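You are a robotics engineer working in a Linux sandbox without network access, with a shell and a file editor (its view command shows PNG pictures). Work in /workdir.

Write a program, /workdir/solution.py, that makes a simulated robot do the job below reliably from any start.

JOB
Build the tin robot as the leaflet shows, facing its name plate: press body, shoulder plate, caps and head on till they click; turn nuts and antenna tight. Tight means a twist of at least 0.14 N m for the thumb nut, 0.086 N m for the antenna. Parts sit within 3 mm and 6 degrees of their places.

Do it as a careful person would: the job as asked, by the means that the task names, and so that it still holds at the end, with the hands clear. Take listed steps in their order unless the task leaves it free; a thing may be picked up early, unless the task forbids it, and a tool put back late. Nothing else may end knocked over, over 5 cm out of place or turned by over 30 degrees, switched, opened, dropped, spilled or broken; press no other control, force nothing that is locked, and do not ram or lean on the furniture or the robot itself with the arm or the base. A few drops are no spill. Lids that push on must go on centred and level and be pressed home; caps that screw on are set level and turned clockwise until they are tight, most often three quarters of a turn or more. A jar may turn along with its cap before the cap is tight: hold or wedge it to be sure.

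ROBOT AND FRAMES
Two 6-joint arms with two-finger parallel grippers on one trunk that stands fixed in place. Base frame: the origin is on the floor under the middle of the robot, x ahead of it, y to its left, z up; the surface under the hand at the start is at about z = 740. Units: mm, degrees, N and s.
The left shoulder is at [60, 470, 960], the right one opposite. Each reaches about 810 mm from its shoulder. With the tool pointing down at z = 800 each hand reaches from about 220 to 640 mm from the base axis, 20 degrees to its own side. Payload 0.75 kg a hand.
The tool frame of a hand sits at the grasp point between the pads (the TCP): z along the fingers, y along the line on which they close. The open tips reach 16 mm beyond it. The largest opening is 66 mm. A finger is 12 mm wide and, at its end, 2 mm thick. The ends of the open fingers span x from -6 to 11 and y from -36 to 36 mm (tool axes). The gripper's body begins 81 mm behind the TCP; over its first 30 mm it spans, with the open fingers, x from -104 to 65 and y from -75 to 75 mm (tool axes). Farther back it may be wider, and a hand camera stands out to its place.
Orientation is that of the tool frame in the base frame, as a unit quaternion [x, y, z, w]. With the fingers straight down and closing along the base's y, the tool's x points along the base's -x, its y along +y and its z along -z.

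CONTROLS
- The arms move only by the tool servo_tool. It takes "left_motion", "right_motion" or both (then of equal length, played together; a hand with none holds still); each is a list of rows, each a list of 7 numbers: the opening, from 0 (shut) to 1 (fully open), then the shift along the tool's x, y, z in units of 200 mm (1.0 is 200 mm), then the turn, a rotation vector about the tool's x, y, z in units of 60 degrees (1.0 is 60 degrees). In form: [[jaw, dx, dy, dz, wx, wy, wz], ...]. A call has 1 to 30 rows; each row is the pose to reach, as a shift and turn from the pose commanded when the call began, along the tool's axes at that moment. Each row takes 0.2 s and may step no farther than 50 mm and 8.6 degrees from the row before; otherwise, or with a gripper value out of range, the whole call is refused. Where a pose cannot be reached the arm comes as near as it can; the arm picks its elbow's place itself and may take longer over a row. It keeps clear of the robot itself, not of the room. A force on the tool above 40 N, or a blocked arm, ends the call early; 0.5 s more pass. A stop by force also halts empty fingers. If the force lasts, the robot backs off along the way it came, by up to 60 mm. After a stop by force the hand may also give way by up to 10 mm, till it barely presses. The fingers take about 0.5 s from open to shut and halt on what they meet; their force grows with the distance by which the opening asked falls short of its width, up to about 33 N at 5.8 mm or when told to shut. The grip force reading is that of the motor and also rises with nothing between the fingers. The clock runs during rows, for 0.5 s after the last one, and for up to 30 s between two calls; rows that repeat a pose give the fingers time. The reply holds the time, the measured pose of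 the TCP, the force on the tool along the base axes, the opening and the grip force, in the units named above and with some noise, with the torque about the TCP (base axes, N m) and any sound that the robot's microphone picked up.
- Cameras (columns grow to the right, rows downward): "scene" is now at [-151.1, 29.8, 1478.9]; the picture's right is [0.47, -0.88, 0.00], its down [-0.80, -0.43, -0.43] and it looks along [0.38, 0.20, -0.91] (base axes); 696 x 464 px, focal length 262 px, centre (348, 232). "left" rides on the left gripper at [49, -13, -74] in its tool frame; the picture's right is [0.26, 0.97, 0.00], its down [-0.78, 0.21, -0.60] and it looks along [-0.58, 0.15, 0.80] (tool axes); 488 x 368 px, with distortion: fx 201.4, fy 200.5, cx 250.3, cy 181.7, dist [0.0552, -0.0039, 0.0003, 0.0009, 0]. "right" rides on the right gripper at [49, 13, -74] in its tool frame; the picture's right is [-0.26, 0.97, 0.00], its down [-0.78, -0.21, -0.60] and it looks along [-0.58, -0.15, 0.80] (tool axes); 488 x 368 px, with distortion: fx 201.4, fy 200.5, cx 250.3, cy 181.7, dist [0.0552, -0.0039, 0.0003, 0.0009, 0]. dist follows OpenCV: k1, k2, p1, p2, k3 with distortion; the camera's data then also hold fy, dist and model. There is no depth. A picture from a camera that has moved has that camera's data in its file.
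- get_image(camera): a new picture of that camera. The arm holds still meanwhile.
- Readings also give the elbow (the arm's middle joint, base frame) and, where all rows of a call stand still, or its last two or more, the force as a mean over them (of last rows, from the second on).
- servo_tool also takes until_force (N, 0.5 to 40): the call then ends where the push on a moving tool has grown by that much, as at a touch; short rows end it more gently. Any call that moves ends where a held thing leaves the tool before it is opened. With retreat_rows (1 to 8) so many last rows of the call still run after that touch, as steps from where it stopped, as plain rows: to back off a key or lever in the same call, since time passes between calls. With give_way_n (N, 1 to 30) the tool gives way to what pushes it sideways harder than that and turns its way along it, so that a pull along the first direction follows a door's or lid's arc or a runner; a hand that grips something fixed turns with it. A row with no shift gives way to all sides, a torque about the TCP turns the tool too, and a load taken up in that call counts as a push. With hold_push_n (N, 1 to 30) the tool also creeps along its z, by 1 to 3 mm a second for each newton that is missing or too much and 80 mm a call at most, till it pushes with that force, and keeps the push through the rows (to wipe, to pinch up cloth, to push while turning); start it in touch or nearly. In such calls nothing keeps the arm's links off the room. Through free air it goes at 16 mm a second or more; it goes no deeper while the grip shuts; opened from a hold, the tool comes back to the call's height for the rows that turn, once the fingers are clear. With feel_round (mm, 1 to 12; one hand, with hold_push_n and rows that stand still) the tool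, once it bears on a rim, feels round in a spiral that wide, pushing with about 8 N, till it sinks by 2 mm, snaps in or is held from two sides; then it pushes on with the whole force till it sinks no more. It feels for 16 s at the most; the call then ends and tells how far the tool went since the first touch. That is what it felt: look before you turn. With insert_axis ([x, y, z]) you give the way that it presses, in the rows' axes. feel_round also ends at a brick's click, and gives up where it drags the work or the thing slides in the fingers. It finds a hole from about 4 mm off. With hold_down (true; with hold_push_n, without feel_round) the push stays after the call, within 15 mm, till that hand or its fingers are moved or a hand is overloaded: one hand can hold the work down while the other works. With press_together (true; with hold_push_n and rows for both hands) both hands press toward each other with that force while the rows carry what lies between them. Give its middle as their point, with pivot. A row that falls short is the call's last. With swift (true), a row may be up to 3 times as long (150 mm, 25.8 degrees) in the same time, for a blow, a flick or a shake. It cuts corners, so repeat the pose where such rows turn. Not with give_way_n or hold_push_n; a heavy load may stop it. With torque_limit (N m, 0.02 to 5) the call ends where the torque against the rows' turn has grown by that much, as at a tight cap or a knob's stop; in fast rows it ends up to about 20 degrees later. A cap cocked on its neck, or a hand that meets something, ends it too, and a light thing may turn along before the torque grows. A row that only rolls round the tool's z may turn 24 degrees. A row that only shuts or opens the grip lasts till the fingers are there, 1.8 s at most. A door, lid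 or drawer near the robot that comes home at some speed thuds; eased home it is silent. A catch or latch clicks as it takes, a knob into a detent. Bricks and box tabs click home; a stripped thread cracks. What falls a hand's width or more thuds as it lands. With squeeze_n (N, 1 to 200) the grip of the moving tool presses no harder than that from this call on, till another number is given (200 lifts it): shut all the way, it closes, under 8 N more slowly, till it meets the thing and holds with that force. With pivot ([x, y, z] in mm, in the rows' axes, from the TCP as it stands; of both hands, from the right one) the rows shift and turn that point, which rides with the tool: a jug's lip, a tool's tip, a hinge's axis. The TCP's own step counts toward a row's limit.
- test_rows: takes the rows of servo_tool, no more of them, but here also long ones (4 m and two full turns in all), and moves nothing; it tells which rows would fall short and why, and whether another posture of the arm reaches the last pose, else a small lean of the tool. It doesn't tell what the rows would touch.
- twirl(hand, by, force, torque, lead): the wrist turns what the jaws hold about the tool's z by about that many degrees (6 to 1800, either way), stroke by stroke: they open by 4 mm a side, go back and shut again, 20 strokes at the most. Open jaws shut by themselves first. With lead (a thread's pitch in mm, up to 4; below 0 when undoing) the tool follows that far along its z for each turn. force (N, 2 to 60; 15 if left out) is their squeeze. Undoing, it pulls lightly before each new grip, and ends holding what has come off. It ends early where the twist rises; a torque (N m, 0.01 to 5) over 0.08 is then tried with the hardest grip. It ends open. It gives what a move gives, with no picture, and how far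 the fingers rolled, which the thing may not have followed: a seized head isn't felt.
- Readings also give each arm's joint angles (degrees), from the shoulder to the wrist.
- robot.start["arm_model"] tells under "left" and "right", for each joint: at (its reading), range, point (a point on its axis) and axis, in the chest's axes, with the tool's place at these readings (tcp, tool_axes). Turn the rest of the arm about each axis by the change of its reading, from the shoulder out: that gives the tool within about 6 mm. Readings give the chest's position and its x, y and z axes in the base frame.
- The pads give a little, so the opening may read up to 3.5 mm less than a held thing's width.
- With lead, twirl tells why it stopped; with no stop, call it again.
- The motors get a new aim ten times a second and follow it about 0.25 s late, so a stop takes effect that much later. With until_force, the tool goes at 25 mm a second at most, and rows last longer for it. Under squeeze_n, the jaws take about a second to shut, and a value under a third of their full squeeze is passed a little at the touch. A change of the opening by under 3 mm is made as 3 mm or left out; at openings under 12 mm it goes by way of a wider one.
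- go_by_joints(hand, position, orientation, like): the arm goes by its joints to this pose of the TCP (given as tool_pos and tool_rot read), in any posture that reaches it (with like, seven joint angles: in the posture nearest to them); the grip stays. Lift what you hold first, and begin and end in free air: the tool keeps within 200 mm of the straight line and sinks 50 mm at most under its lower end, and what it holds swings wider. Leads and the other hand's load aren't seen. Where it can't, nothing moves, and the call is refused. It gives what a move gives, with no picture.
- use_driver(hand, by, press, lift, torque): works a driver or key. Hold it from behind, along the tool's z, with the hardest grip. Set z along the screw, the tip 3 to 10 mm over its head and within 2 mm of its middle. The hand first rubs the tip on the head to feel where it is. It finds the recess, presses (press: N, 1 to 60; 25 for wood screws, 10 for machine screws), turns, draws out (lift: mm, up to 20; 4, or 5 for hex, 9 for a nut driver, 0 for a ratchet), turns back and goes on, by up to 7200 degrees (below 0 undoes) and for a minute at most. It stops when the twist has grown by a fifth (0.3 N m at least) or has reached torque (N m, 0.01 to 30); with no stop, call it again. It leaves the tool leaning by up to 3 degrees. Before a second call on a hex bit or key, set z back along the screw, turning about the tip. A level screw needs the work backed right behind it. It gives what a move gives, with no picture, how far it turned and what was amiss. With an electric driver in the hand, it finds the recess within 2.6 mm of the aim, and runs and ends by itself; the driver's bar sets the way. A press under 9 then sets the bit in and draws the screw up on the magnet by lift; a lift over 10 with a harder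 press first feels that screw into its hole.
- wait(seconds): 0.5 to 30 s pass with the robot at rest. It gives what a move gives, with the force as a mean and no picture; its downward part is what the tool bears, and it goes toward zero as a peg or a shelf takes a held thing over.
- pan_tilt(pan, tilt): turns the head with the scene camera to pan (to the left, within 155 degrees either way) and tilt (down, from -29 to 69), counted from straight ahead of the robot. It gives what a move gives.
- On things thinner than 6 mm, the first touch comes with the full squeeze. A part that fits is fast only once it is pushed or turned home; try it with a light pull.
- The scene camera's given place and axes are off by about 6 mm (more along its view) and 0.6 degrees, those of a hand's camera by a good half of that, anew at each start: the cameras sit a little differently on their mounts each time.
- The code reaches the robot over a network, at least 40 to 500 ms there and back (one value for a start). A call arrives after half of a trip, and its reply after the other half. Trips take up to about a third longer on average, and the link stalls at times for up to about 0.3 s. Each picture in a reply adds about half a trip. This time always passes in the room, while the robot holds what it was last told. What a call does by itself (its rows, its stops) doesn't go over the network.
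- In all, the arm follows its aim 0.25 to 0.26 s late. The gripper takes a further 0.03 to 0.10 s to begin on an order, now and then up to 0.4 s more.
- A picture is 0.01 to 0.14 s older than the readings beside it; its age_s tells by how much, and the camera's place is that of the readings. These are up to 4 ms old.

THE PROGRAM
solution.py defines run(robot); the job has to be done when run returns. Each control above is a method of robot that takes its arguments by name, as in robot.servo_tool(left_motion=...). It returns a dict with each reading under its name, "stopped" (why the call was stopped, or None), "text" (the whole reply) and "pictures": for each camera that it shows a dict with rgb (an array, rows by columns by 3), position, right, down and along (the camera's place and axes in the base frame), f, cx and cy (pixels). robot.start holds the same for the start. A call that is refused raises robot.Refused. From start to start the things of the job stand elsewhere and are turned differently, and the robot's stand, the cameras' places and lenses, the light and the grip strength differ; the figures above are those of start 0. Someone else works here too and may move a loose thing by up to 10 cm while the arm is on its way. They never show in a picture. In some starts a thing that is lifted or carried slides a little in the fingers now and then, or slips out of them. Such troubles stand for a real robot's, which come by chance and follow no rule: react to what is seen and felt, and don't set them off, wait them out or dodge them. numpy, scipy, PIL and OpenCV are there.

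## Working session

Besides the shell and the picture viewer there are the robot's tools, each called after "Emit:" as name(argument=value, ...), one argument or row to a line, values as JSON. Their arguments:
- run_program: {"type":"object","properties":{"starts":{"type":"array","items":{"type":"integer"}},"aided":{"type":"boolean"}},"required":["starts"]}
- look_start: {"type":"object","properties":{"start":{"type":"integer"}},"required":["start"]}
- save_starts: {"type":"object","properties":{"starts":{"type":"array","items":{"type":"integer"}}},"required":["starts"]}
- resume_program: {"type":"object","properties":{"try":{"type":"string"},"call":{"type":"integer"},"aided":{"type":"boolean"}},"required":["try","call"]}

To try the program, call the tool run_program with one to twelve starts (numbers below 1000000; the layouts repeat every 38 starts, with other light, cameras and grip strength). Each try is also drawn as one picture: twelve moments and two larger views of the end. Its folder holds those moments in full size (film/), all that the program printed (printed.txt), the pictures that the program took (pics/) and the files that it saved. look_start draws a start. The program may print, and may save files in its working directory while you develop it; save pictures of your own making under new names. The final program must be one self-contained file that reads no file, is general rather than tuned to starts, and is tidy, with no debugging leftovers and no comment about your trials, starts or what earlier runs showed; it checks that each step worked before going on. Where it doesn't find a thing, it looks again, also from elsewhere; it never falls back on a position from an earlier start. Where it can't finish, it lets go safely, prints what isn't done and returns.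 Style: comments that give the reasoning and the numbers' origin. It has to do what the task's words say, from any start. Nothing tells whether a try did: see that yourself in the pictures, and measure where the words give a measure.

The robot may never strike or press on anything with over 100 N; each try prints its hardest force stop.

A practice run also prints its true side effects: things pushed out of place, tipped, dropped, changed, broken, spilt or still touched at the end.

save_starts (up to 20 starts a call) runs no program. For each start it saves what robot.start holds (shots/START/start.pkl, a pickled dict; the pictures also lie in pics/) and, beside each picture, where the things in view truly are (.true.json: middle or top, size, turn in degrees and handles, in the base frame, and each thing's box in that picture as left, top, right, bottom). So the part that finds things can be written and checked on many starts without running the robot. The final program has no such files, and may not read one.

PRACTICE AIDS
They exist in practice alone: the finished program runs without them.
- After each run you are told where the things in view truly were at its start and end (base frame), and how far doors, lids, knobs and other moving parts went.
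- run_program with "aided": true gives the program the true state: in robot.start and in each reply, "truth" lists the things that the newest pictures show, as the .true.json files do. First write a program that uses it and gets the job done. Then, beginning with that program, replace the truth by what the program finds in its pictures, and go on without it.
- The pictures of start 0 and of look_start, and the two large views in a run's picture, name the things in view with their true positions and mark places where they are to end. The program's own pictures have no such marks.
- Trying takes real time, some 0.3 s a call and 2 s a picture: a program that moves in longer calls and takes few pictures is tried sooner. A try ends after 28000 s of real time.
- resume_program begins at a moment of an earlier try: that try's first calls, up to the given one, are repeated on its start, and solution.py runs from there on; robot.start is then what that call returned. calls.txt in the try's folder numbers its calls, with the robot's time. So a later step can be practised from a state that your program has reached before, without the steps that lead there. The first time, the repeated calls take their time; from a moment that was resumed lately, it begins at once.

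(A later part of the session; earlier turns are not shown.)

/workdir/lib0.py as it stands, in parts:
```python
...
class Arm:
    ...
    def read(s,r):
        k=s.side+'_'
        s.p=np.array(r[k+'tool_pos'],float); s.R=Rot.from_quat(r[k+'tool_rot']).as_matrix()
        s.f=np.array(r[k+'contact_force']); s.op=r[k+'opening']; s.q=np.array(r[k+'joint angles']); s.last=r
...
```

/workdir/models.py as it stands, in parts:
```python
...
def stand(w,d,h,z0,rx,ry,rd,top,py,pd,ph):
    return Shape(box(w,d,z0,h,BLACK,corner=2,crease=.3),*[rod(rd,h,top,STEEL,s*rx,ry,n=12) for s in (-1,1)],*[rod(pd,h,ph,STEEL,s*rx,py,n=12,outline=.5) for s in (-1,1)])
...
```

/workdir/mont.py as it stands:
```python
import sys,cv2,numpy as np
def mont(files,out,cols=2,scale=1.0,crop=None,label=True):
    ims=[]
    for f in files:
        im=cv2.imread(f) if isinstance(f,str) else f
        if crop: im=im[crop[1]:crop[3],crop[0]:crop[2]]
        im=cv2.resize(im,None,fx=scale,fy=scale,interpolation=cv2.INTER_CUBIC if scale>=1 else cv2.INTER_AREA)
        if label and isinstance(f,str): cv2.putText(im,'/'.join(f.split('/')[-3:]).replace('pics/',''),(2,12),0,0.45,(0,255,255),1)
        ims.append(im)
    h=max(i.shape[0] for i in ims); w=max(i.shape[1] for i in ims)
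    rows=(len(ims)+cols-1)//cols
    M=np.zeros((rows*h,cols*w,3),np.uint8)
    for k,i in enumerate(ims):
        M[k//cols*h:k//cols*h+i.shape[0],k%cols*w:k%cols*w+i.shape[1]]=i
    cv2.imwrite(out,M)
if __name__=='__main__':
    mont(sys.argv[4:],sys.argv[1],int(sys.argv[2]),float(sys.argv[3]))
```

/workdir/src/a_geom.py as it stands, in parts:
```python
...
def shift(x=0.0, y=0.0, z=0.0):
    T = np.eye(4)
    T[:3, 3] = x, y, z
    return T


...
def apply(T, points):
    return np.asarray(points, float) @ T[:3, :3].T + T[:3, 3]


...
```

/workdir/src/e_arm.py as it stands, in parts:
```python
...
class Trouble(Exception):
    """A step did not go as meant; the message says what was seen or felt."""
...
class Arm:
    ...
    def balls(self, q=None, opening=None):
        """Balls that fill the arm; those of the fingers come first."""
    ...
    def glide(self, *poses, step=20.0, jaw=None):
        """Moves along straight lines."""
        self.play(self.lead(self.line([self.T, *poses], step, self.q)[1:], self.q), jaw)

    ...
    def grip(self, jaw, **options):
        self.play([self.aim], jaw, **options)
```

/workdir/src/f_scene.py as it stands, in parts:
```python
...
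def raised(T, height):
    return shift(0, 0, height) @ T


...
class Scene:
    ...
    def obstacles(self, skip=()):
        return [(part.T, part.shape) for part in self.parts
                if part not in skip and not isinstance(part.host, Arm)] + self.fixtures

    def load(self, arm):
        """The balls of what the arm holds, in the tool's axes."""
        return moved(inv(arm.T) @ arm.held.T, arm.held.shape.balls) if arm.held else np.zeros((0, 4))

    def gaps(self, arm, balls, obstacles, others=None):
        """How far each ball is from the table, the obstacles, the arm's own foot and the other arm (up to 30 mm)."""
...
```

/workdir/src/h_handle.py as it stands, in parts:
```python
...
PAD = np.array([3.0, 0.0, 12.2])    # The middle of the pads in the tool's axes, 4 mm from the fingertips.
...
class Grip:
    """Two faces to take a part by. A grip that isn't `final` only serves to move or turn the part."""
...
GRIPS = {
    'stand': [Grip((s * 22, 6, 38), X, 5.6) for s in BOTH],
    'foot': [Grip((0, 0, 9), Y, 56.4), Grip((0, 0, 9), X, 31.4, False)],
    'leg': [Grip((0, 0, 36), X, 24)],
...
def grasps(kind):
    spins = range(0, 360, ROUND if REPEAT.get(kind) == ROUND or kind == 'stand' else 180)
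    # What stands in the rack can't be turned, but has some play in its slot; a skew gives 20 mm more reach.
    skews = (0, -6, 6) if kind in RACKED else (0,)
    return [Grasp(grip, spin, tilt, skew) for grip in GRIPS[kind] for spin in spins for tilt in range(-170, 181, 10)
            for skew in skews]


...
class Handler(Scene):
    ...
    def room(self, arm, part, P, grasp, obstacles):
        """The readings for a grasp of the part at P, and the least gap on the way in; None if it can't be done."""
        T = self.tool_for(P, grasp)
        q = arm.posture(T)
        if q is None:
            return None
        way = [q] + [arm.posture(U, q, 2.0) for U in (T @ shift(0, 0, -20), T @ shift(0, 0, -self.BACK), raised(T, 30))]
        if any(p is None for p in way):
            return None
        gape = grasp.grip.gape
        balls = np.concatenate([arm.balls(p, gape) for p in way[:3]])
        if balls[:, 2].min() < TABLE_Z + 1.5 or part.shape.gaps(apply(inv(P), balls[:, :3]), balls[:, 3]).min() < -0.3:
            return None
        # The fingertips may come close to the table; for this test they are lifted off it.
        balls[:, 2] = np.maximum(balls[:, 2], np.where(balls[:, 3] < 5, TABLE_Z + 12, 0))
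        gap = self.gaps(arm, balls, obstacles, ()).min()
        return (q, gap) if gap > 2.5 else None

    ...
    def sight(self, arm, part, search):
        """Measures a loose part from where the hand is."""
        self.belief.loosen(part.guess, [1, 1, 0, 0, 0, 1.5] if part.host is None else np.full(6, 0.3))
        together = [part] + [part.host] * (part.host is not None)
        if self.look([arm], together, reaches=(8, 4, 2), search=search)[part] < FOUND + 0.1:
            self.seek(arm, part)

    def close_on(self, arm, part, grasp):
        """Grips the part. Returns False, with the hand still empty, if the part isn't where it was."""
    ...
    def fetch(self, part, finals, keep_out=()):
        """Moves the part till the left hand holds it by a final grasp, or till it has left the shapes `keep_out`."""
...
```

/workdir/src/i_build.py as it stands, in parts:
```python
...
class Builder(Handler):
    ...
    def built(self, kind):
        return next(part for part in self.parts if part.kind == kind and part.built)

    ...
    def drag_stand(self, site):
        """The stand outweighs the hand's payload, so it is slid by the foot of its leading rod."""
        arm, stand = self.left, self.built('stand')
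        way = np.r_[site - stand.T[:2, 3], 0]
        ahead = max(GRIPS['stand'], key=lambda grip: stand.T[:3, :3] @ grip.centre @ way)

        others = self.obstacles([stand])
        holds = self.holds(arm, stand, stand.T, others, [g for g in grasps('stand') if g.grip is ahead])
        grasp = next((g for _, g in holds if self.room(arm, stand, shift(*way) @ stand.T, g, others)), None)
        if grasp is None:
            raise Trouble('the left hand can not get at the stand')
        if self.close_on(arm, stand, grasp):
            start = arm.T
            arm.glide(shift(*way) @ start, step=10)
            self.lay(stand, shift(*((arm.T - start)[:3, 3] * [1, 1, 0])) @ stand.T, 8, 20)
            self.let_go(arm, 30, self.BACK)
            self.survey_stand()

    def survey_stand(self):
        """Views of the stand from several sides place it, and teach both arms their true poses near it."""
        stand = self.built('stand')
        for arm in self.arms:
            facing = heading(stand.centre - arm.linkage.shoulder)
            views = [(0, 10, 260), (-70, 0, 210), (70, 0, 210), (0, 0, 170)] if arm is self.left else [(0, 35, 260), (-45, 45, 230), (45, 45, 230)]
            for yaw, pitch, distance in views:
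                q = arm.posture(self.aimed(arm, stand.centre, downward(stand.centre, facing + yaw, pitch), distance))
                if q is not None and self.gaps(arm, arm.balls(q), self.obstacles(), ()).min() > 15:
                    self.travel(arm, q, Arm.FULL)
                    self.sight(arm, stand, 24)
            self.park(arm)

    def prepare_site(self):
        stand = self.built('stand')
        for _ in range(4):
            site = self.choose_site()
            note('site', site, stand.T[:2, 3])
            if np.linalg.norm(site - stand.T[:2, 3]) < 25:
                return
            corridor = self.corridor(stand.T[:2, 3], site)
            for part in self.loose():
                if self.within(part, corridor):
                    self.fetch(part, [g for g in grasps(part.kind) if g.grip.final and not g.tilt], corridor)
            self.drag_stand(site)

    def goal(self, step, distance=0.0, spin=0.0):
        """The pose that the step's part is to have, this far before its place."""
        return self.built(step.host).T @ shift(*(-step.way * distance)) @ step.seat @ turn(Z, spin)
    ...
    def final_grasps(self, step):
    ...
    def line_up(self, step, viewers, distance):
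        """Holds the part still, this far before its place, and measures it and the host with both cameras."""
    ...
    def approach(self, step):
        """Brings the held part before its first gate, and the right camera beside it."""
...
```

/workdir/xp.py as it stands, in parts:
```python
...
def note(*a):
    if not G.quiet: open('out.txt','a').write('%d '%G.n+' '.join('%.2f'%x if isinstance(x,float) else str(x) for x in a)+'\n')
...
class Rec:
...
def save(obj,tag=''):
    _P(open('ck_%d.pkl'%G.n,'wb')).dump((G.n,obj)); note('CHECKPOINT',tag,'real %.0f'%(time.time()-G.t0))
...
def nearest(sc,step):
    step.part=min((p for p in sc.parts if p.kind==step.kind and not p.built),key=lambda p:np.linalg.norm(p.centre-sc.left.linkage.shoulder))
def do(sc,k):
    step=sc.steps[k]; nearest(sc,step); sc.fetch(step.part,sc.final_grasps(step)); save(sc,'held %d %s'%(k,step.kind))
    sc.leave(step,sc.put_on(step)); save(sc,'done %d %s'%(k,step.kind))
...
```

```bash
cd /workdir; cat dev.py xp.py t.py solution.py; ls runs; ls start0/pics
```

```text
import glob as _g, pickle, sys, os, time, json
for _f in sorted(_g.glob('/workdir/src/*.py')): exec(compile(open(_f).read(),_f,'exec'))
from mont import mont
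np.set_printoptions(linewidth=200,suppress=True,precision=2)
def overlay(sightings,scale=3,crop=True,pad=12,size=None,flip=True):
    pic=sightings[0].picture
    im=cv2.resize(np.clip(pic.rgb[:,:,::-1],0,255).astype(np.uint8),None,fx=scale,fy=scale,interpolation=cv2.INTER_CUBIC)
    act=lay_out(sightings,2.0); pts=[]
    for s in act:
        s.find_edges(3); s.pull(.9)
        for uv,sh in zip(s.uv,s.shares):
            p=(uv+.5)*scale-.5; pts.append(p)
            cv2.circle(im,(int(p[0]*16),int(p[1]*16)),12,(0,255,0) if sh>.4 else (255,0,255),-1,cv2.LINE_AA,4)
    if crop and pts:
        pts=np.array(pts); lo=pts.min(0); hi=pts.max(0); c=(lo+hi)/2; h=int(max(hi-lo)/2+pad*scale)
        im=cv2.getRectSubPix(im,(2*h,2*h),(round(c[0])-.5,round(c[1])-.5))
    if size: im=cv2.resize(im,(size,int(size*im.shape[0]/im.shape[1])),interpolation=cv2.INTER_AREA if im.shape[1]>size else cv2.INTER_CUBIC)
    return cv2.rotate(im,cv2.ROTATE_180) if flip else im
NAME={'robot stand':'stand','robot foot':'foot','robot leg':'leg','hip plate':'hip','spring motor':'motor','chest panel':'panel','winding key':'key','robot arm':'arm','neck ring':'ring','crown disc':'crown','thumb nut':'nut','robot body':'body','shoulder plate':'shoulder','robot head':'head','shoulder cap':'cap','antenna':'antenna'}
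def truth_pose(t):
    n=NAME[t['name']]; T=shift(*t['centre'])@turn(Z,t['yaw'])@turn(X,t['tilt'])@shift(*-SHAPES[n].centre)
    if n not in('panel','key') and t['foot_top_z'][0]<742:
        T[2,3]+=740-(apply(T,SHAPES[n].vertices)[:,2].min() if t['tilt']>45 else T[2,3])
    return n,T
# helpers for experiments
import dev
from dev import *
import pickle as _p
class G: n=0; t0=time.time(); quiet=False
def note(*a):
    if not G.quiet: open('out.txt','a').write('%d '%G.n+' '.join('%.2f'%x if isinstance(x,float) else str(x) for x in a)+'\n')
def note_joints(arm):
    if G.quiet: return
    import re
    T,ax,pt=arm.linkage.frames(arm.q); M=np.array(eval(re.search(arm.side+r'_ft_torque: (\[.*?\])',arm.text).group(1)))
    tau=np.cross(ax,T[:3,3]-pt)@arm.force/1000+ax@M
    open('joints.txt','a').write(' '.join('%.3f'%x for x in np.r_[G.n,arm.side=='left',arm.sure,arm.q,arm.aim,arm.lean,tau])+'\n')
def note_fit(sc,viewers,views,parts,found,seen,jump):
    if G.quiet: return
    note('    fit',''.join(v.side[0] for v in viewers),' '.join('%s %.2f/%d'%(p.kind,found[p],seen[p]) for p in parts),'jump %.1f'%jump)
    for v,S in zip(viewers,views): cv2.imwrite('ov_%04d%s.jpg'%(G.n,v.side[0]),overlay(S,2,False))
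dev.note,dev.note_joints,dev.note_fit=note,note_joints,note_fit
class Rec:
    "wraps the robot: counts calls and logs"
    def __init__(s,robot,n0=0): s.r=robot; s.start=robot.start; s.Refused=robot.Refused; G.n=n0; s.truth=robot.start.get('truth'); s.log=open('log.txt','a'); s.last=robot.start
    def __getattr__(s,k):
        f=getattr(s.r,k)
        def call(**kw):
            t0=time.time()
            try: r=f(**kw)
            except s.Refused as e:
                note('REFUSED',k,e); raise
            G.n+=1; s.last=r
            if r.get('truth'): s.truth=r['truth']
            t=r['text']; s.log.write('#%d %s %s real %.1f\n%s\n'%(G.n,k,{a:(b if 'motion' not in a else len(b)) for a,b in kw.items()},time.time()-t0,t if k!='get_image' else '')); s.log.flush()
            extra=[l for l in t.split('\n') if l and k!='get_image' and not l.startswith(('time_s','left_','right_','chest','head pan','left joints allow','right joints allow'))]
            if extra: note('  >>',k,' | '.join(extra)[:400])
            return r
        return call
class _P(_p.Pickler):
    def persistent_id(s,o):
        if isinstance(o,Rec): return 'robot'
        if isinstance(o,Shape):
            for k,v in SHAPES.items():
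                if o is v: return 'shape:'+k
        if isinstance(o,Grip):
            for k,v in GRIPS.items():
                if o in v: return 'grip:%s:%d'%(k,v.index(o))
class _U(_p.Unpickler):
    def persistent_load(s,i): return s.robot if i=='robot' else SHAPES[i[6:]] if i[0]=='s' else GRIPS[i.split(':')[1]][int(i.split(':')[2])]
def save(obj,tag=''):
    _P(open('ck_%d.pkl'%G.n,'wb')).dump((G.n,obj)); note('CHECKPOINT',tag,'real %.0f'%(time.time()-G.t0))
def load(path,robot=None):
    u=_U(open('/workdir/runs/'+path,'rb')); u.robot=robot; G.n,obj=u.load()
    return obj
LEAFLET=Shape(Solid([(0,rect(230,430)+[115,0]),(265,rect(4,430)+[154,0])],CREAM))
def stub(sc,things,extra=()):
    for n,T in [truth_pose(t) for t in things if t['name'] in NAME]+list(extra):
        if n not in('key','panel'): sc.lay(Part(n),T)
def hull(pts): return ConvexHull(np.array(pts,float)).equations
class Aided(Builder):
    def seek(s,arm,part):
        c=[truth_pose(t)[1] for t in s.robot.truth if NAME.get(t['name'])==part.kind]
        note('SEEK',part.kind,len(c))
        if c and part.host is None: s.lay(part,min(c,key=lambda T:np.linalg.norm(T[:3,3]-part.T[:3,3])))
        s.fit([arm],[part],(12,8,4,2),30)
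def setup4(robot):
    sc=Aided(robot); R=lambda k,up,x,y,yaw:(k,shift(x,y)@turn(Z,yaw)@resting(SHAPES[k],np.array(up,float)))
    things=json.load(open('/workdir/shots/4/pics/000_scene.true.json'))['things']
    stub(sc,things,[R('shoulder',Z,328.4,-37.9,65),R('head',Y,364+3,-385-7,-30),R('cap',Z,534,-101,0),R('cap',Z,640,-215,0),R('antenna',Y,594,-110,66),R('rack',Z,635.3,361.8,-84)])
    rack=sc.parts[-1]
    for n,T in [truth_pose(t) for t in things]:
        if n in('key','panel'): sc.put(Part(n),rack,inv(rack.T)@T,[1,.5,.5,2,1,1])
    sc.parts[0].built=True
    sc.fixtures=[(shift(712,156,740),LEAFLET)]; sc.table=hull([(270,-620),(270,790),(980,790),(980,-620)])
    sc.steps=[Step(*s) for s in STEPS]
    return sc
def nearest(sc,step):
    step.part=min((p for p in sc.parts if p.kind==step.kind and not p.built),key=lambda p:np.linalg.norm(p.centre-sc.left.linkage.shoulder))
def do(sc,k):
    step=sc.steps[k]; nearest(sc,step); sc.fetch(step.part,sc.final_grasps(step)); save(sc,'held %d %s'%(k,step.kind))
    sc.leave(step,sc.put_on(step)); save(sc,'done %d %s'%(k,step.kind))
def why(sc,arm,part,g,P=None,obs=None):
    P=part.T if P is None else P; T=sc.tool_for(P,g); q=arm.posture(T)
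    if q is None: return 'ik'
    way=[q]+[arm.posture(U,q,2.0) for U in (T@shift(0,0,-20),T@shift(0,0,-sc.BACK),raised(T,30))]
    if any(p is None for p in way): return 'ik2'
    b=np.concatenate([arm.balls(p,g.grip.gape) for p in way[:3]])
    o=['low %.1f self %.1f'%(b[:,2].min()-740,part.shape.gaps(apply(inv(P),b[:,:3]),b[:,3]).min())]
    for p in sc.parts:
        d=p.shape.gaps(apply(inv(p.T),b[:,:3]),b[:,3]).min()
        if d<6 and p is not part: o.append('%s %.1f'%(p.kind,d))
    o.append('fix %.1f'%min(s.gaps(apply(inv(U),b[:,:3]),b[:,3]).min() for U,s in sc.fixtures)); o.append('tab %.1f'%(b[:,2]-b[:,3]-740)[b[:,3]>=5].min())
    return ' '.join(o)
def why_seat(sc,step,g):
    arm=sc.left; out=[]
    for spin in range(0,360,max(REPEAT.get(step.kind,360),90)):
        way=[arm.posture(sc.goal(step,d,spin)@g.H,None,3.) for d in (step.gates[0]+20,step.gates[0],step.gates[0]/2,0)]
        if any(q is None for q in way): out.append('ik'); continue
        b=np.concatenate([arm.balls(q,g.grip.width+6) for q in way])
        out.append(str([(p.kind,round(float(d),1)) for p in sc.parts if p is not step.part for d in [p.shape.gaps(apply(inv(p.T),b[:,:3]),b[:,3]).min()] if d<4]))
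    return out
def dry(sc,verbose=True):
    fin=lambda g:g.grip.final and not g.tilt; moves=0; fails=[]; t0=time.time()
    site=sc.choose_site(); st=sc.built('stand'); cor=sc.corridor(st.T[:2,3],site)
    if np.linalg.norm(site-st.T[:2,3])>=25:
        for p in sc.loose():
            if sc.within(p,cor):
                try: a,g,P=sc.next_move(p,[g for g in grasps(p.kind) if fin(g)],cor); sc.lay(p,P); moves+=1
                except Trouble as e: fails.append('clear '+p.kind)
        sc.lay(st,shift(*(site-st.T[:2,3]))@st.T)
    clear=moves
    for step in sc.steps:
        nearest(sc,step); t=time.time(); f=sc.final_grasps(step); p=step.part
        try:
            for n in range(5):
                a,g,P=sc.next_move(p,f)
                if verbose: print(step.kind,a.side,g.grip.centre,g.spin,g.tilt,p.centre,P is not None and P[:3,3],'%.1f'%(time.time()-t))
                if P is None: break
                sc.lay(p,P); moves+=1
            else: fails.append('loop '+p.kind)
        except Trouble as e:
            fails.append(p.kind)
            if verbose:
                print(e,p.centre,time.time()-t)
                for g in grasps(p.kind):
                    if (g.tilt==0 or p.T[2,2]<.5 and abs(g.tilt) in (40,50)) and g.spin%180==0 and verbose>1: print('    ',g.grip.centre,g.spin,g.tilt,[why(sc,a,p,g) for a in sc.arms],why_seat(sc,step,g) if g.tilt==0 else '')
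        sc.put(p,sc.built(step.host),step.seat,np.ones(6)); p.built=True
    return site,clear,moves,fails,round(time.time()-t0)
from xp import *
class Fake:
    start=pickle.load(open('shots/4/start.pkl','rb')); Refused=KeyError
dev.note=note=print; G.quiet=True
print(dry(setup4(Fake)))
import sys; sys.path.insert(0,'/workdir')
from xp import *
def run(robot):
    robot=Rec(robot); sc=load('019_start4/ck_38.pkl',robot); L,R=sc.arms; stand=sc.built('stand')
    site=sc.choose_site(); corridor=sc.corridor(stand.T[:2,3],site)
    def show():
        robot.get_image(camera='left'); T=truth_pose([t for t in robot.truth if 'stand' in t['name']][0])[1]
        note('tool',L.T[:3,3],to_step(inv(T0)@L.T)[3:],'F',L.force,L.opening,'rod in tool',apply(inv(L.T)@T,[22,6,38]),heading(T[:3,0]))
    for yaw,pitch,pad,n in((-45,30,[3,0,-8],3),(-45-90,0,[3,0,12],4)):
        grip=Grip((22,6,38),X,5.6,pad=np.array(pad,float)); g=Grasp(grip,0,0)
        g.H=inv(stand.T)@downward(apply(stand.T,grip.centre),yaw,pitch)@shift(*-grip.pad)
        note(why(sc,L,stand,g)); g.grip.width=3 if pitch else 5.6; 
        try:
            sc.close_on(L,stand,g)
        except Trouble as e: note(e)
        T0=L.T; way=unit(np.r_[site-stand.T[:2,3],0]); show()
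        for k in range(n):
            L.play(L.lead(L.line([shift(*(way*25*k))@T0,shift(*(way*25*(k+1)))@T0],8,L.q),L.q)); show()
        sc.let_go(L,30,45); sc.seek(L,stand); 
002_start1
004_start4
005_start4
006_start4
007_start4
008_start4
009_start4
010_start4
011_start4
012_start4
013_start4
014_start4
015_start4
016_start4
017_start4
018_start4
019_start4
020_start4
000_left.json
000_left.png
000_right.json
000_right.png
000_scene.json
000_scene.png
```

View /workdir/start0/pics/000_scene.png

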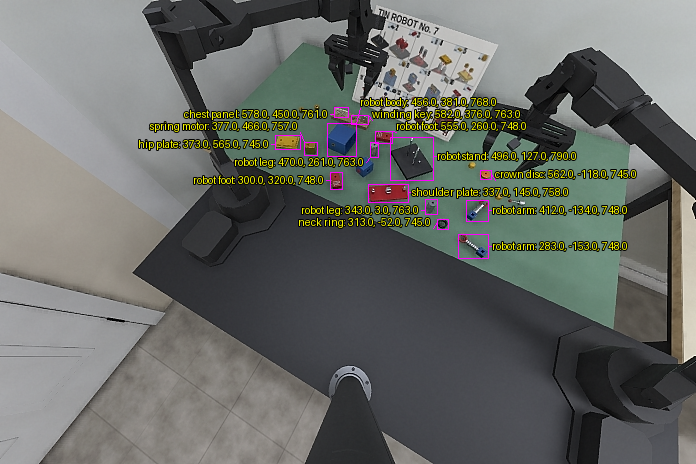

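```bash
cd /workdir; ls runs/020_start4 | head -50; cat runs/020_start4/out.txt | tail -30; cat runs/020_start4/printed.txt | tail; ls v | head -50
```

```text
calls.txt
film
film.png
joints.txt
log.txt
out.txt
ov_0040l.jpg
ov_0051l.jpg
pics
printed.txt
solution.py
38 low 15.5 self -0.2 fix 30.0 tab 33.5
40     fit l stand 0.67/388 jump 0.7
41   grasp miss [-0.17 -0.78 -3.51 -0.18  0.21 -0.22] [-13.2  14.   10.6] [ 0.06 -0.14  0.15 -0.12  0.07  0.12]
43 tool [472.05  65.35 774.22] [0. 0. 0.] F [-7.19  8.53  6.05] 3.90 rod in tool [ 3.86  0.04 -6.61] 89.00
45 tool [456.99  80.15 774.52] [ 0.45 -0.58  0.34] F [  7.8 -10.5  -8.8] 3.90 rod in tool [ 4.69  0.17 -6.83] 93.00
47 tool [441.8  100.31 774.48] [ 0.5  -0.7   0.08] F [  6.9 -10.   -6.5] 3.90 rod in tool [ 3.99  0.56 -6.48] 94.00
49 tool [427.77 120.35 774.47] [ 0.11 -0.48  0.45] F [ 7.4 -8.7 -7.3] 3.90 rod in tool [ 4.11  0.21 -6.54] 95.00
51 SEEK stand 1
51     fit l stand 0.65/299 jump 4.5
51 low 34.9 self 0.4 fix 30.0 tab 57.6
51 no free way was found for the left arm
52 tool [411.09 136.61 812.11] [0. 0. 0.] F [ 4.1 -3.5 -3.1] 29.90 rod in tool [ 3.98  1.39 37.35] 95.00
54 tool [397.73 155.34 814.74] [-0.16 -0.4  -0.12] F [ 3.5 -4.3 -3.1] 29.90 rod in tool [-13.8   -2.49  51.33] 95.00
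  File "<frozen runpy>", line 203, in _run_module_as_main
  File "<frozen runpy>", line 88, in _run_code
  File "solution.py", line 18, in run
    L.play(L.lead(L.line([shift(*(way*25*k))@T0,shift(*(way*25*(k+1)))@T0],8,L.q),L.q)); show()
                  ~~~~~~^^^^^^^^^^^^^^^^^^^^^^^^^^^^^^^^^^^^^^^^^^^^^^^^^^^^^^^^^
  File "/workdir/src/e_arm.py", line 121, in line
    raise Trouble('a straight move is out of reach of the %s arm' % self.side)
dev.Trouble: a straight move is out of reach of the left arm
a.png
b.png
```

```bash
cd /workdir; python - <<'E'
import json,numpy as np
for s in range(38):
    t=json.load(open(f'shots/{s}/pics/000_scene.true.json'))['things']
    st=[x for x in t if 'stand' in x['name']]
    if st:
        c=np.array(st[0]['centre'])
        print(s,c[:2],round(st[0]['yaw']),'L %.0f R %.0f'%(np.linalg.norm(c[:2]-[60,470]),np.linalg.norm(c[:2]-[60,-470])), end=' | ')
        if s%2: print()
print(st[0])
E
```

```text
0 [496. 127.] 49 L 555 R 739 | 1 [489. 116.] -177 L 556 R 726 | 
2 [475.  29.] -95 L 606 R 649 | 3 [559.  45.] -39 L 655 R 717 | 
4 [473.  48.] 89 L 590 R 662 | 5 [554.  -3.] -87 L 684 R 680 | 
6 [497.  39.] -14 L 614 R 671 | 7 [494.  29.] -95 L 619 R 661 | 
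8 [440.  47.] -178 L 569 R 642 | 9 [424.  59.] -26 L 549 R 642 | 
10 [459. -52.] -91 L 657 R 578 | 11 [514. 200.] -90 L 528 R 809 | 
12 [420. -56.] -55 L 637 R 549 | 13 [455. -45.] 91 L 649 R 580 | 
14 [557. -43.] 90 L 714 R 655 | 15 [537.  31.] 10 L 648 R 692 | 
16 [514.   8.] 4 L 648 R 659 | 17 [414.   0.] 157 L 588 R 588 | 
18 [561.  66.] -83 L 644 R 734 | 19 [464. 100.] -90 L 548 R 699 | 
20 [520. 102.] -174 L 589 R 734 | 21 [514. 200.] -90 L 528 R 809 | 
22 [471.  55.] -21 L 584 R 667 | 23 [342.  64.] -101 L 494 R 604 | 
24 [437. -43.] -85 L 637 R 570 | 25 [414. -50.] -90 L 629 R 549 | 
26 [557.  -1.] 179 L 685 R 683 | 27 [349. 154.] -140 L 428 R 688 | 
28 [483.  19.] 127 L 618 R 647 | 29 [464. 150.] -90 L 515 R 740 | 
30 [553.  38.] 93 L 655 R 708 | 31 [474.  35.] -90 L 601 R 653 | 
32 [418. 217.] 179 L 438 R 775 | 33 [509. 145.] -4 L 554 R 761 | 
34 [512.  15.] 106 L 641 R 663 | 35 [464. 150.] -90 L 515 R 740 | 
36 [462. 215.] 62 L 476 R 794 | 37 [461. 229.] -164 L 468 R 806 | 
{'name': 'robot stand', 'centre': [461.0, 229.0, 790.0], 'size': [130.0, 100.0, 100.0], 'yaw': -164.0, 'tilt': 0, 'foot_top_z': [740.0, 840.0], 'box': [292, 183, 326, 229]}
```

```bash
cd /workdir; python - <<'E'
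import re
p='src/h_handle.py'; s=open(p).read()
s=s.replace("""    'stand': [Grip((s * 22, 6, 38), X, 5.6) for s in BOTH],
""","""    # A rod slips out of the narrow fingertips when the stand is slid, so it is taken 16 mm deeper, and aslant.
    'stand': [Grip((s * 22, 6, 41), X, 5.6, room=14, pad=PAD - 16 * Z) for s in BOTH],
""")
s=s.replace("part.shape.gaps(apply(inv(P), balls[:, :3]), balls[:, 3]).min() < -0.3:","part.shape.gaps(apply(inv(P), balls[:, :3]), balls[:, 3]).min() < 0.5:")
open(p,'w').write(s)
p='src/i_build.py'; s=open(p).read()
a=s.index("        others = self.obstacles([stand])\n"); b=s.index("    def survey_stand")
s=s[:a]+'''        others = self.obstacles([stand])
        holds = list(islice(self.holds(arm, stand, stand.T, others, [
            g for g in grasps('stand') if g.grip is ahead and abs(g.tilt) >= 20]), 40))
        for share in (1, 0.7, 0.4):
            for _, grasp in sorted(holds, key=lambda hold: hold[0] - 0.8 * min(abs(hold[1].tilt), 30)):
                if all(self.room(arm, stand, shift(*(way * share * t)) @ stand.T, grasp, others) for t in (1, 0.5)):
                    note('drag', share, grasp.spin, grasp.tilt)
                    if self.close_on(arm, stand, grasp):
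                        start = arm.T
                        arm.glide(shift(*(way * share)) @ start, step=10)
                        self.lay(stand, shift(*((arm.T - start)[:3, 3] * [1, 1, 0])) @ stand.T, 8, 15)
                        arm.grip(grasp.grip.gape)
                        arm.glide(arm.T @ shift(0, 0, -self.BACK), raised(arm.T @ shift(0, 0, -self.BACK), 45))
                        self.sight(arm, stand, 24)
                    return
        raise Trouble('the left hand can not get at the stand')

'''+s[b:]
s=s.replace("""            if np.linalg.norm(site - stand.T[:2, 3]) < 25:
                return
""","""            if np.linalg.norm(site - stand.T[:2, 3]) < 25:
                break
""")
s=s.replace("""            self.drag_stand(site)

""","""            self.drag_stand(site)
        self.survey_stand()

""")
open(p,'w').write(s)
E
cat > solution.py <<'E'
import sys; sys.path.insert(0,'/workdir')
from xp import *
def run(robot):
    robot=Rec(robot); sc=load('019_start4/ck_38.pkl',robot); L,R=sc.arms
    sc.prepare_site(); save(sc,'site')
    note(sc.built('stand').T, [t for t in robot.truth if 'stand' in t['name']])
    do(sc,0)
E
```

```text
(no output)
```

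Emit:
resume_program(
  try="019_start4",
  call=38,
  aided=true,
)

```text
start 4: the program ran to its end; ended at 159 s after 44 calls; force stops 0; side effects: none; picture: runs/021_start4/film.png
truly, at the start (base frame, mm): robot stand middle [473.0, 48.0, 790.0], turned 89.0 degrees; robot foot middle [609.0, 535.0, 748.0], turned 17.0 degrees; robot leg middle [460.0, 176.0, 763.0], turned -55.0 degrees; robot foot middle [472.0, 274.0, 748.0], turned 100.0 degrees; robot leg middle [596.0, 176.0, 763.0], turned -75.0 degrees; hip plate middle [346.0, 111.0, 745.0], turned -47.0 degrees; spring motor middle [315.0, 293.0, 757.0], turned 157.0 degrees; chest panel middle [631.0, 401.0, 761.0], turned -84.0 degrees; winding key middle [639.0, 328.0, 763.0], turned -84.0 degrees; robot arm middle [423.0, -224.0, 748.0], turned -83.0 degrees; robot arm middle [579.0, 4.0, 748.0], turned -1.0 degrees; neck ring middle [418.0, -162.0, 745.0], turned -12.0 degrees; crown disc middle [647.0, 157.0, 745.0], turned -103.0 degrees; thumb nut middle [406.0, 301.0, 747.0], turned 54.0 degrees; thumb nut middle [534.0, 212.0, 747.0], turned -36.0 degrees; robot body middle [440.0, 504.0, 768.0], turned 105.0 degrees
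truly, at the end (base frame, mm): robot stand middle [373.0, 183.0, 790.0], turned 76.0 degrees; robot foot middle [609.0, 535.0, 748.0], turned 17.0 degrees; robot leg middle [456.0, 345.0, 763.0], turned -41.0 degrees; robot foot middle [373.0, 159.0, 764.0], turned 76.0 degrees; robot leg middle [596.0, 176.0, 763.0], turned -75.0 degrees; hip plate middle [365.0, 389.0, 745.0], turned -21.0 degrees; spring motor middle [315.0, 293.0, 757.0], turned 157.0 degrees; chest panel middle [631.0, 401.0, 761.0], turned -84.0 degrees; winding key middle [639.0, 328.0, 763.0], turned -84.0 degrees; robot arm middle [423.0, -224.0, 748.0], turned -83.0 degrees; neck ring middle [418.0, -162.0, 745.0], turned -12.0 degrees; crown disc middle [647.0, 157.0, 745.0], turned -103.0 degrees; thumb nut middle [406.0, 301.0, 747.0], turned 54.0 degrees; thumb nut middle [534.0, 212.0, 747.0], turned -36.0 degrees; robot body middle [440.0, 504.0, 768.0], turned 105.0 degrees; shoulder plate middle [329.0, -38.0, 758.0], turned 65.0 degrees
```

```bash
cd /workdir; cat runs/021_start4/out.txt; cat runs/021_start4/printed.txt; ls runs/021_start4
```

```text
38 site [370. 190.] [472.1   48.92]
38 drag 1 330 -20
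40     fit l stand 0.65/395 jump 0.6
41   grasp miss [ 0.5  -3.57  0.64  0.39  0.11 -0.27] [-5.3  5.4  1.6] [ 0.08  0.04 -0.02  0.12 -0.04  0.02]
46     fit l stand 0.26/260 jump 2.2
46 SEEK stand 1
46     fit l stand 0.65/267 jump 0.7
46 site [372.63 182.85] [372.63 182.85]
48     fit l stand 0.70/187 jump 0.3
50     fit l stand 0.71/180 jump 0.6
52     fit l stand 0.75/177 jump 0.7
54     fit l stand 0.68/198 jump 0.9
57     fit r stand 0.70/186 jump 0.6
59     fit r stand 0.66/229 jump 1.3
61     fit r stand 0.67/238 jump 0.9
62 CHECKPOINT site real 47
62 [[  0.24  -0.97  -0.   371.93]
 [  0.97   0.24  -0.   182.98]
 [  0.    -0.     1.   740.02]
 [  0.     0.     0.     1.  ]] [{'name': 'robot stand', 'centre': [373.0, 183.0, 790.0], 'size': [130.0, 100.0, 100.0], 'yaw': 76.0, 'tilt': 0, 'foot_top_z': [740.0, 840.0]}]
62 move foot left [0. 0. 9.] 0 0 [472.   274.   748.45] False
64     fit l foot 0.84/192 jump 0.7
65   grasp miss [-0.36 -0.62 -0.53  0.19  0.32 -0.38] [ 1.4 -0.9  2.5] [ 0.04 -0.02  0.05  0.18 -0.16  0.04]
68     fit l foot 0.84/237 jump 0.9
68   in hand [ 0.07 -0.12 -0.74 -0.35 -0.13 -0.52] 56.70
68 CHECKPOINT held 0 foot real 56
70     fit l foot 0.83/236 stand 0.72/87 jump 0.7
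70   in hand [ 0.02 -0.11 -0.71 -0.26  0.4  -0.56] 56.70
74     fit lr foot 0.81/291 stand 0.72/311 jump 1.3
74   in hand [ 0.01 -0.12 -0.71 -0.32  0.28 -0.56] 56.70
74   lined up 91.00 [-0.12  0.32  0.    0.24 -0.19 -0.  ] [0.43 0.29 0.35 0.33 0.42 0.26]
75   peck 0 depth 5.0 push 2.1 [ 0.74 -0.57  0.   -0.09 -0.39 -0.1 ] [0. 0. 0.] [0. 0. 0.]
76   slid 13 12.74 [ 1.06  0.23  0.    0.06 -0.22 -0.09] 2.20
77   peck 0 depth 4.1 push 2.1 [ 0.95  0.32  0.   -0.03 -0.15  0.16] [0. 0. 0.] [0. 0. 0.]
78   slid -1.50 0.71 [ 0.94 -0.18  0.   -0.07 -0.15 -0.09] 8.60
82     fit lr foot 0.83/238 stand 0.76/408 jump 0.9
82 placed foot 0.83 0.36 [-0.1  -0.16  0.   -0.02  0.05 -0.12]
82 CHECKPOINT done 0 foot real 96
calls.txt
ck_62.pkl
ck_68.pkl
ck_82.pkl
film
film.png
joints.txt
log.txt
out.txt
ov_0040l.jpg
ov_0046l.jpg
ov_0048l.jpg
ov_0050l.jpg
ov_0052l.jpg
ov_0054l.jpg
ov_0057r.jpg
ov_0059r.jpg
ov_0061r.jpg
ov_0064l.jpg
ov_0068l.jpg
ov_0070l.jpg
ov_0074l.jpg
ov_0074r.jpg
ov_0082l.jpg
ov_0082r.jpg
pics
printed.txt
solution.py
```

View /workdir/runs/021_start4/film.png

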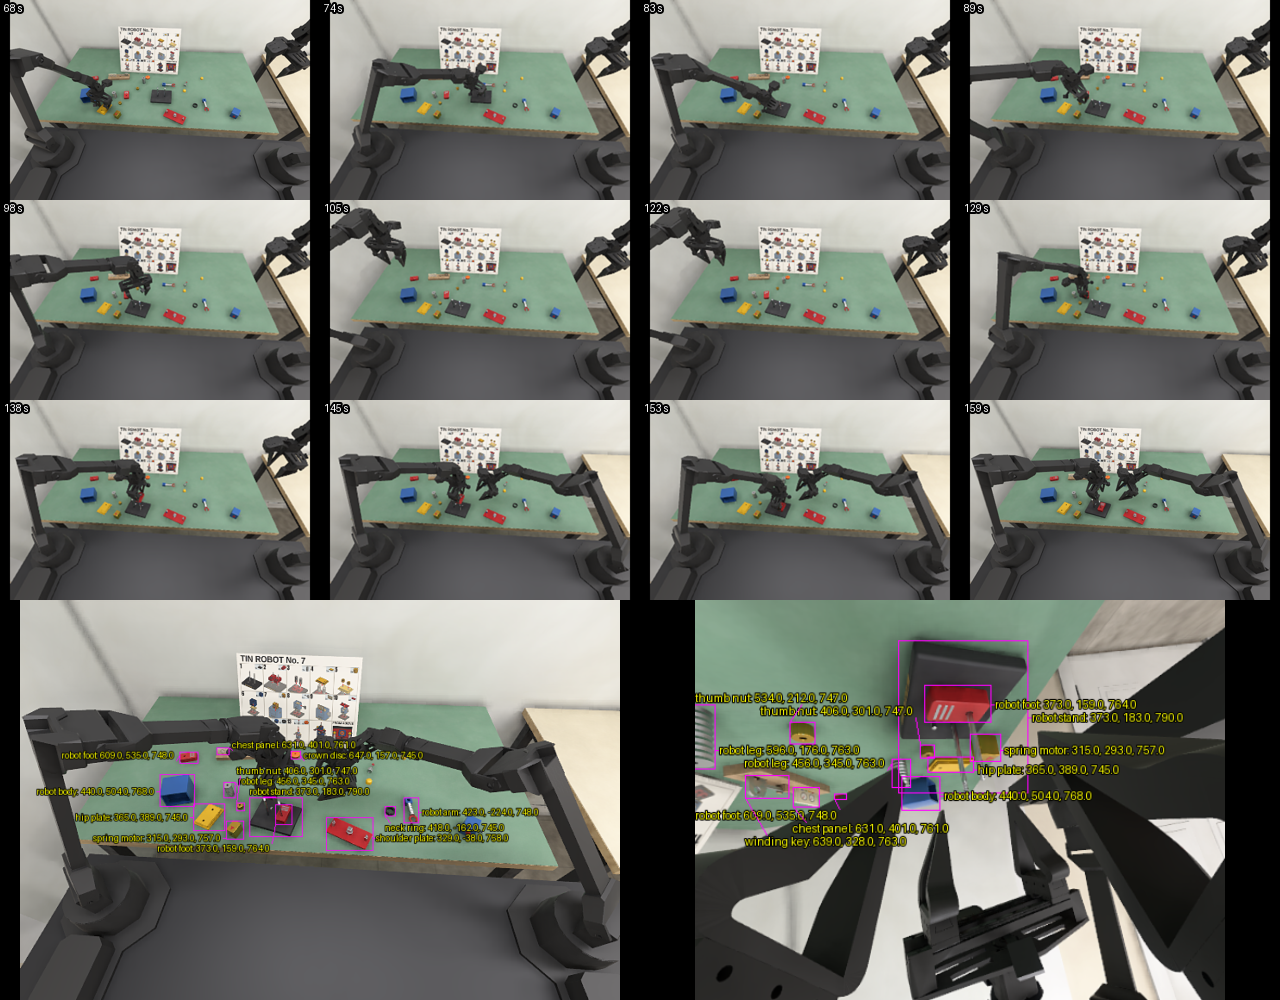

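```bash
cd /workdir; cat > solution.py <<'E'
import sys; sys.path.insert(0,'/workdir')
from xp import *
def run(robot):
    robot=Rec(robot); sc=load('021_start4/ck_82.pkl',robot); L,R=sc.arms
    for k in (1,2,3,4): do(sc,k)
    step=sc.steps[5]; nearest(sc,step); sc.fetch(step.part,sc.final_grasps(step)); save(sc,'held nut')
    v=sc.approach(step); sc.line_up(step,v,step.gates[0]+sc.HOVER); save(sc,'lined nut')
E
```

```text
(no output)
```

Emit:
resume_program(
  try="021_start4",
  call=82,
  aided=true,
)

```text
start 4: the program crashed; ended at 327 s after 94 calls; force stops 0; side effects: tin nut0 is still touched; picture: runs/022_start4/film.png
truly, at the start (base frame, mm): robot stand middle [473.0, 48.0, 790.0], turned 89.0 degrees; robot foot middle [609.0, 535.0, 748.0], turned 17.0 degrees; robot leg middle [460.0, 176.0, 763.0], turned -55.0 degrees; robot foot middle [472.0, 274.0, 748.0], turned 100.0 degrees; robot leg middle [596.0, 176.0, 763.0], turned -75.0 degrees; hip plate middle [346.0, 111.0, 745.0], turned -47.0 degrees; spring motor middle [315.0, 293.0, 757.0], turned 157.0 degrees; chest panel middle [631.0, 401.0, 761.0], turned -84.0 degrees; winding key middle [639.0, 328.0, 763.0], turned -84.0 degrees; robot arm middle [423.0, -224.0, 748.0], turned -83.0 degrees; robot arm middle [579.0, 4.0, 748.0], turned -1.0 degrees; neck ring middle [418.0, -162.0, 745.0], turned -12.0 degrees; crown disc middle [647.0, 157.0, 745.0], turned -103.0 degrees; thumb nut middle [406.0, 301.0, 747.0], turned 54.0 degrees; thumb nut middle [534.0, 212.0, 747.0], turned -36.0 degrees; robot body middle [440.0, 504.0, 768.0], turned 105.0 degrees
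truly, at the end (base frame, mm): robot stand middle [373.0, 183.0, 790.0], turned 76.0 degrees; robot foot middle [384.0, 202.0, 764.0], turned 76.0 degrees; robot leg middle [362.0, 162.0, 795.0], turned -111.0 degrees; robot foot middle [373.0, 159.0, 764.0], turned 76.0 degrees; robot leg middle [372.0, 205.0, 795.0], turned -134.0 degrees; hip plate middle [367.0, 184.0, 823.0], turned -103.0 degrees; spring motor middle [315.0, 293.0, 757.0], turned 157.0 degrees; chest panel middle [631.0, 401.0, 761.0], turned -84.0 degrees; winding key middle [639.0, 328.0, 763.0], turned -84.0 degrees; robot arm middle [423.0, -224.0, 748.0], turned -83.0 degrees; robot arm middle [579.0, 4.0, 748.0], turned -1.0 degrees; neck ring middle [418.0, -162.0, 745.0], turned -12.0 degrees; crown disc middle [647.0, 157.0, 745.0], turned -103.0 degrees; thumb nut middle [408.0, 299.0, 778.0], turned 49.0 degrees; thumb nut middle [534.0, 212.0, 747.0], turned -36.0 degrees; robot body middle [440.0, 504.0, 768.0], turned 105.0 degrees
Traceback (most recent call last):
  File "solution.py", line 7, in run
    v=sc.approach(step); sc.line_up(step,v,step.gates[0]+sc.HOVER); save(sc,'lined nut')
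  File "/workdir/src/i_build.py", line 223, in approach
    raise Trouble('the %s can not go on as it is held' % part.kind)
dev.Trouble: the nut can not go on as it is held
```

```bash
cd /workdir; cat runs/022_start4/out.txt; cat runs/022_start4/printed.txt
```

```text
82 move foot left [0. 0. 9.] 180 0 [609.   535.   748.45] False
85     fit l foot 0.68/191 jump 1.5
86   grasp miss [-1.39  0.3  -0.88 -0.09  0.13  0.32] [-0.3  0.2  2.6] [-0.01 -0.1   0.09  0.23 -0.2  -0.08]
89     fit l foot 0.81/243 jump 0.8
89   in hand [ 2.91  0.07  1.78 -0.06  1.02 -0.29] 56.70
89 CHECKPOINT held 1 foot real 115
91     fit l foot 0.82/242 stand 0.79/114 foot 0.00/0 jump 0.8
91   in hand [ 2.81  0.13  1.58  0.18  0.83 -0.37] 56.70
95     fit lr foot 0.80/284 stand 0.77/319 foot 0.75/92 jump 1.5
95   in hand [ 2.82  0.15  1.61  0.15  0.68 -0.33] 56.70
95   lined up 89.74 [-0.65 -0.22  0.    0.32 -0.5  -0.07] [0.34 0.24 0.32 0.36 0.39 0.22]
96   peck 0 depth -0.2 push 14.3 [ 0.03 -1.32  0.   -0.19 -0.12 -0.13] [0. 0. 0.] [0. 0. 0.]
97   peck 1 depth 4.2 push 1.7 [ 0.24  0.73  0.    0.13 -0.08  0.03] [0. 0. 0.] [-0.01  0.66  0.  ]
98   slid 13 12.64 [-0.09  0.64  0.    0.04 -0.16 -0.26] 2.30
99   peck 0 depth 5.3 push 1.8 [ 0.24  0.94  0.   -0.02 -0.25  0.14] [0. 0. 0.] [-0.01  0.66  0.  ]
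100   slid -1.50 1.11 [ 0.11  0.38  0.   -0.14 -0.18  0.13] 10.60
104     fit lr foot 0.79/179 stand 0.79/368 foot 0.80/206 jump 2.1
104 placed foot 0.79 0.54 [-0.66 -0.32  0.   -0.12 -0.15  0.19]
104 CHECKPOINT done 1 foot real 162
104 move leg left [ 0.  0. 36.] 105 0 [454.43 345.18 763.25] False
106     fit l leg 0.72/62 jump 0.3
107   grasp miss [-0.14  0.15  0.16 -0.22 -0.16 -0.23] [ 1.5 -0.9  2.2] [ 0.05 -0.03  0.08  0.12 -0.21  0.06]
110     fit l leg 0.72/71 jump 0.8
110   in hand [ 0.07  0.04  0.63  0.16 -0.25 -0.02] 21.80
110 CHECKPOINT held 2 leg real 173
112     fit l leg 0.78/71 stand 0.82/133 foot 0.84/134 foot 0.83/80 jump 1.1
112   in hand [ 0.01 -0.04  0.73  0.14 -0.21  0.03] 21.80
116     fit lr leg 0.65/110 stand 0.73/352 foot 0.77/234 foot 0.76/187 jump 1.4
116   in hand [-0.09 -0.01  0.82  0.26 -0.15  0.02] 21.80
116   lined up 73.96 [ 0.26  0.33  0.    0.02 -0.26 -0.22] [0.29 0.28 0.45 0.33 0.32 1.07]
117   peck 0 depth 4.4 push 2.9 [-0.54  0.6   0.    0.26 -0.23  0.28] [0. 0. 0.] [0. 0. 0.]
118   slid -1.50 0.44 [ 0.21  0.17  0.    0.11 -0.31  0.16] 10.10
122     fit lr leg 0.68/100 stand 0.75/333 foot 0.77/225 foot 0.77/157 jump 1.6
122 placed leg 0.68 0.59 [-0.42 -0.27  0.    0.32  0.22 -0.17]
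122 CHECKPOINT done 2 leg real 216
122 move leg left [ 0.  0. 36.] 135 -10 [596.   176.   763.25] [545. 285. 740.]
124     fit l leg 0.67/69 jump 0.3
125   grasp miss [ 0.57  0.89  0.74  0.07  0.   -0.13] [-9.7  5.4  0.5] [ 0.02 -0.03  0.15  0.13 -0.25 -0.01]
128     fit l leg 0.60/74 jump 0.7
128     fit l leg 0.63/74 jump 1.9
128   in hand [ 0.08 -0.89  1.   -0.98 -0.41 -0.07] 22.90
130     fit l leg 0.66/74 jump 0.2
130   in hand [ 0.08 -1.02  1.08 -1.05 -0.49 -0.03] 22.90
131   set down miss [-0.36 -0.2   0.02 -0.01  0.03  0.06] [0.2 0.9 5.7]
133 move leg left [ 0.  0. 36.] 135 0 [545.28 284.73 763.25] False
135     fit l leg 0.75/59 jump 0.3
136   grasp miss [-0.65 -0.5  -0.69  0.1  -0.2   0.07] [ 1.7 -0.5  2.1] [ 0.02 -0.05  0.15  0.15 -0.29 -0.03]
139     fit l leg 0.69/74 jump 0.5
139   in hand [-0.89 -0.35 -0.1   0.22  0.68  0.03] 22.90
139 CHECKPOINT held 3 leg real 246
141     fit l leg 0.77/80 stand 0.82/119 foot 0.83/87 leg 0.52/6 foot 0.77/15 jump 0.8
141   in hand [-0.94 -0.52  0.07  0.16  0.73  0.16] 22.90
145     fit lr leg 0.64/112 stand 0.73/309 foot 0.78/169 leg 0.61/82 foot 0.76/113 jump 1.8
145   in hand [-0.85 -0.36 -0.26  0.17  0.76  0.17] 22.90
145   lined up 75.45 [ 0.17 -1.84  0.   -0.15 -0.22 -0.22] [0.34 0.29 0.45 0.32 0.34 1.06]
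146   peck 0 depth 0.9 push 11.6 [-0.53 -1.38  0.   -0.24  0.07  0.21] [0. 0. 0.] [0. 0. 0.]
147   peck 1 depth 4.5 push 1.7 [ 0.21  0.98  0.   -0.   -0.21  0.04] [0. 0. 0.] [0.26 0.69 0.  ]
148   slid -1.50 0.30 [ 0.07  0.57  0.   -0.05 -0.06 -0.  ] 6.40
152     fit lr leg 0.74/103 stand 0.75/298 foot 0.77/147 leg 0.64/110 foot 0.78/177 jump 1.9
152 placed leg 0.74 0.65 [-0.72  0.42  0.    0.37  0.54  0.05]
152 CHECKPOINT done 3 leg real 282
152 move hip left [0.  0.  9.3] 0 0 [364.33 389.2  745.5 ] False
154     fit l hip 0.80/314 jump 0.4
155   grasp miss [ 0.49 -0.95  1.03  0.06  0.27 -0.11] [ 1.3 -0.1  3.1] [ 0.08  0.04  0.05  0.07 -0.18  0.01]
158     fit l hip 0.78/325 jump 0.9
158   in hand [ 0.22  0.03  0.3  -0.01 -0.3  -0.24] 46.00
158 CHECKPOINT held 4 hip real 293
160     fit l hip 0.79/324 stand 0.85/44 foot 0.78/15 leg 0.00/0 foot 0.00/0 leg 0.00/0 jump 0.9
160   in hand [ 0.17 -0.03  0.33 -0.16 -0.48 -0.36] 46.00
164     fit lr hip 0.79/430 stand 0.74/207 foot 0.73/66 leg 0.69/74 foot 0.75/96 leg 0.66/59 jump 1.7
164   in hand [ 0.11 -0.09  0.51 -0.08 -0.4  -0.35] 46.00
164   lined up 30.96 [-0.55 -0.75  0.   -0.17  0.07  0.18] [0.27 0.32 0.24 0.26 0.18 0.17]
165   peck 0 depth 5.6 push 1.5 [-0.14  0.09  0.    0.15 -0.04  0.3 ] [0. 0. 0.] [0. 0. 0.]
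166   slid -1.50 11.63 [-0.25 -0.5   0.   -0.1   0.19 -0.04] 26.70
170     fit lr hip 0.77/419 stand 0.79/237 foot 0.71/52 leg 0.72/49 foot 0.75/95 leg 0.62/35 jump 2.1
170 placed hip 0.77 1.57 [ 0.03 -0.25  0.   -0.12  0.1   0.58]
170 CHECKPOINT done 4 hip real 327
170 move nut left [0. 0. 7.] 15 0 [406.  301.  747.2] False
172     fit l nut 0.83/47 jump 0.3
173   grasp miss [ 0.21 -0.22  0.86 -0.02  0.2   0.18] [ 1.5 -0.9  2.6] [ 0.08  0.06  0.02  0.11 -0.16 -0.02]
176     fit l nut 0.81/47 jump 0.6
176   in hand [ 0.1  -0.32  1.15 -0.48 -0.47  0.06] 17.70
176 CHECKPOINT held nut real 337
Traceback (most recent call last):
  File "solution.py", line 7, in run
    v=sc.approach(step); sc.line_up(step,v,step.gates[0]+sc.HOVER); save(sc,'lined nut')
  File "/workdir/src/i_build.py", line 223, in approach
    raise Trouble('the %s can not go on as it is held' % part.kind)
dev.Trouble: the nut can not go on as it is held
```

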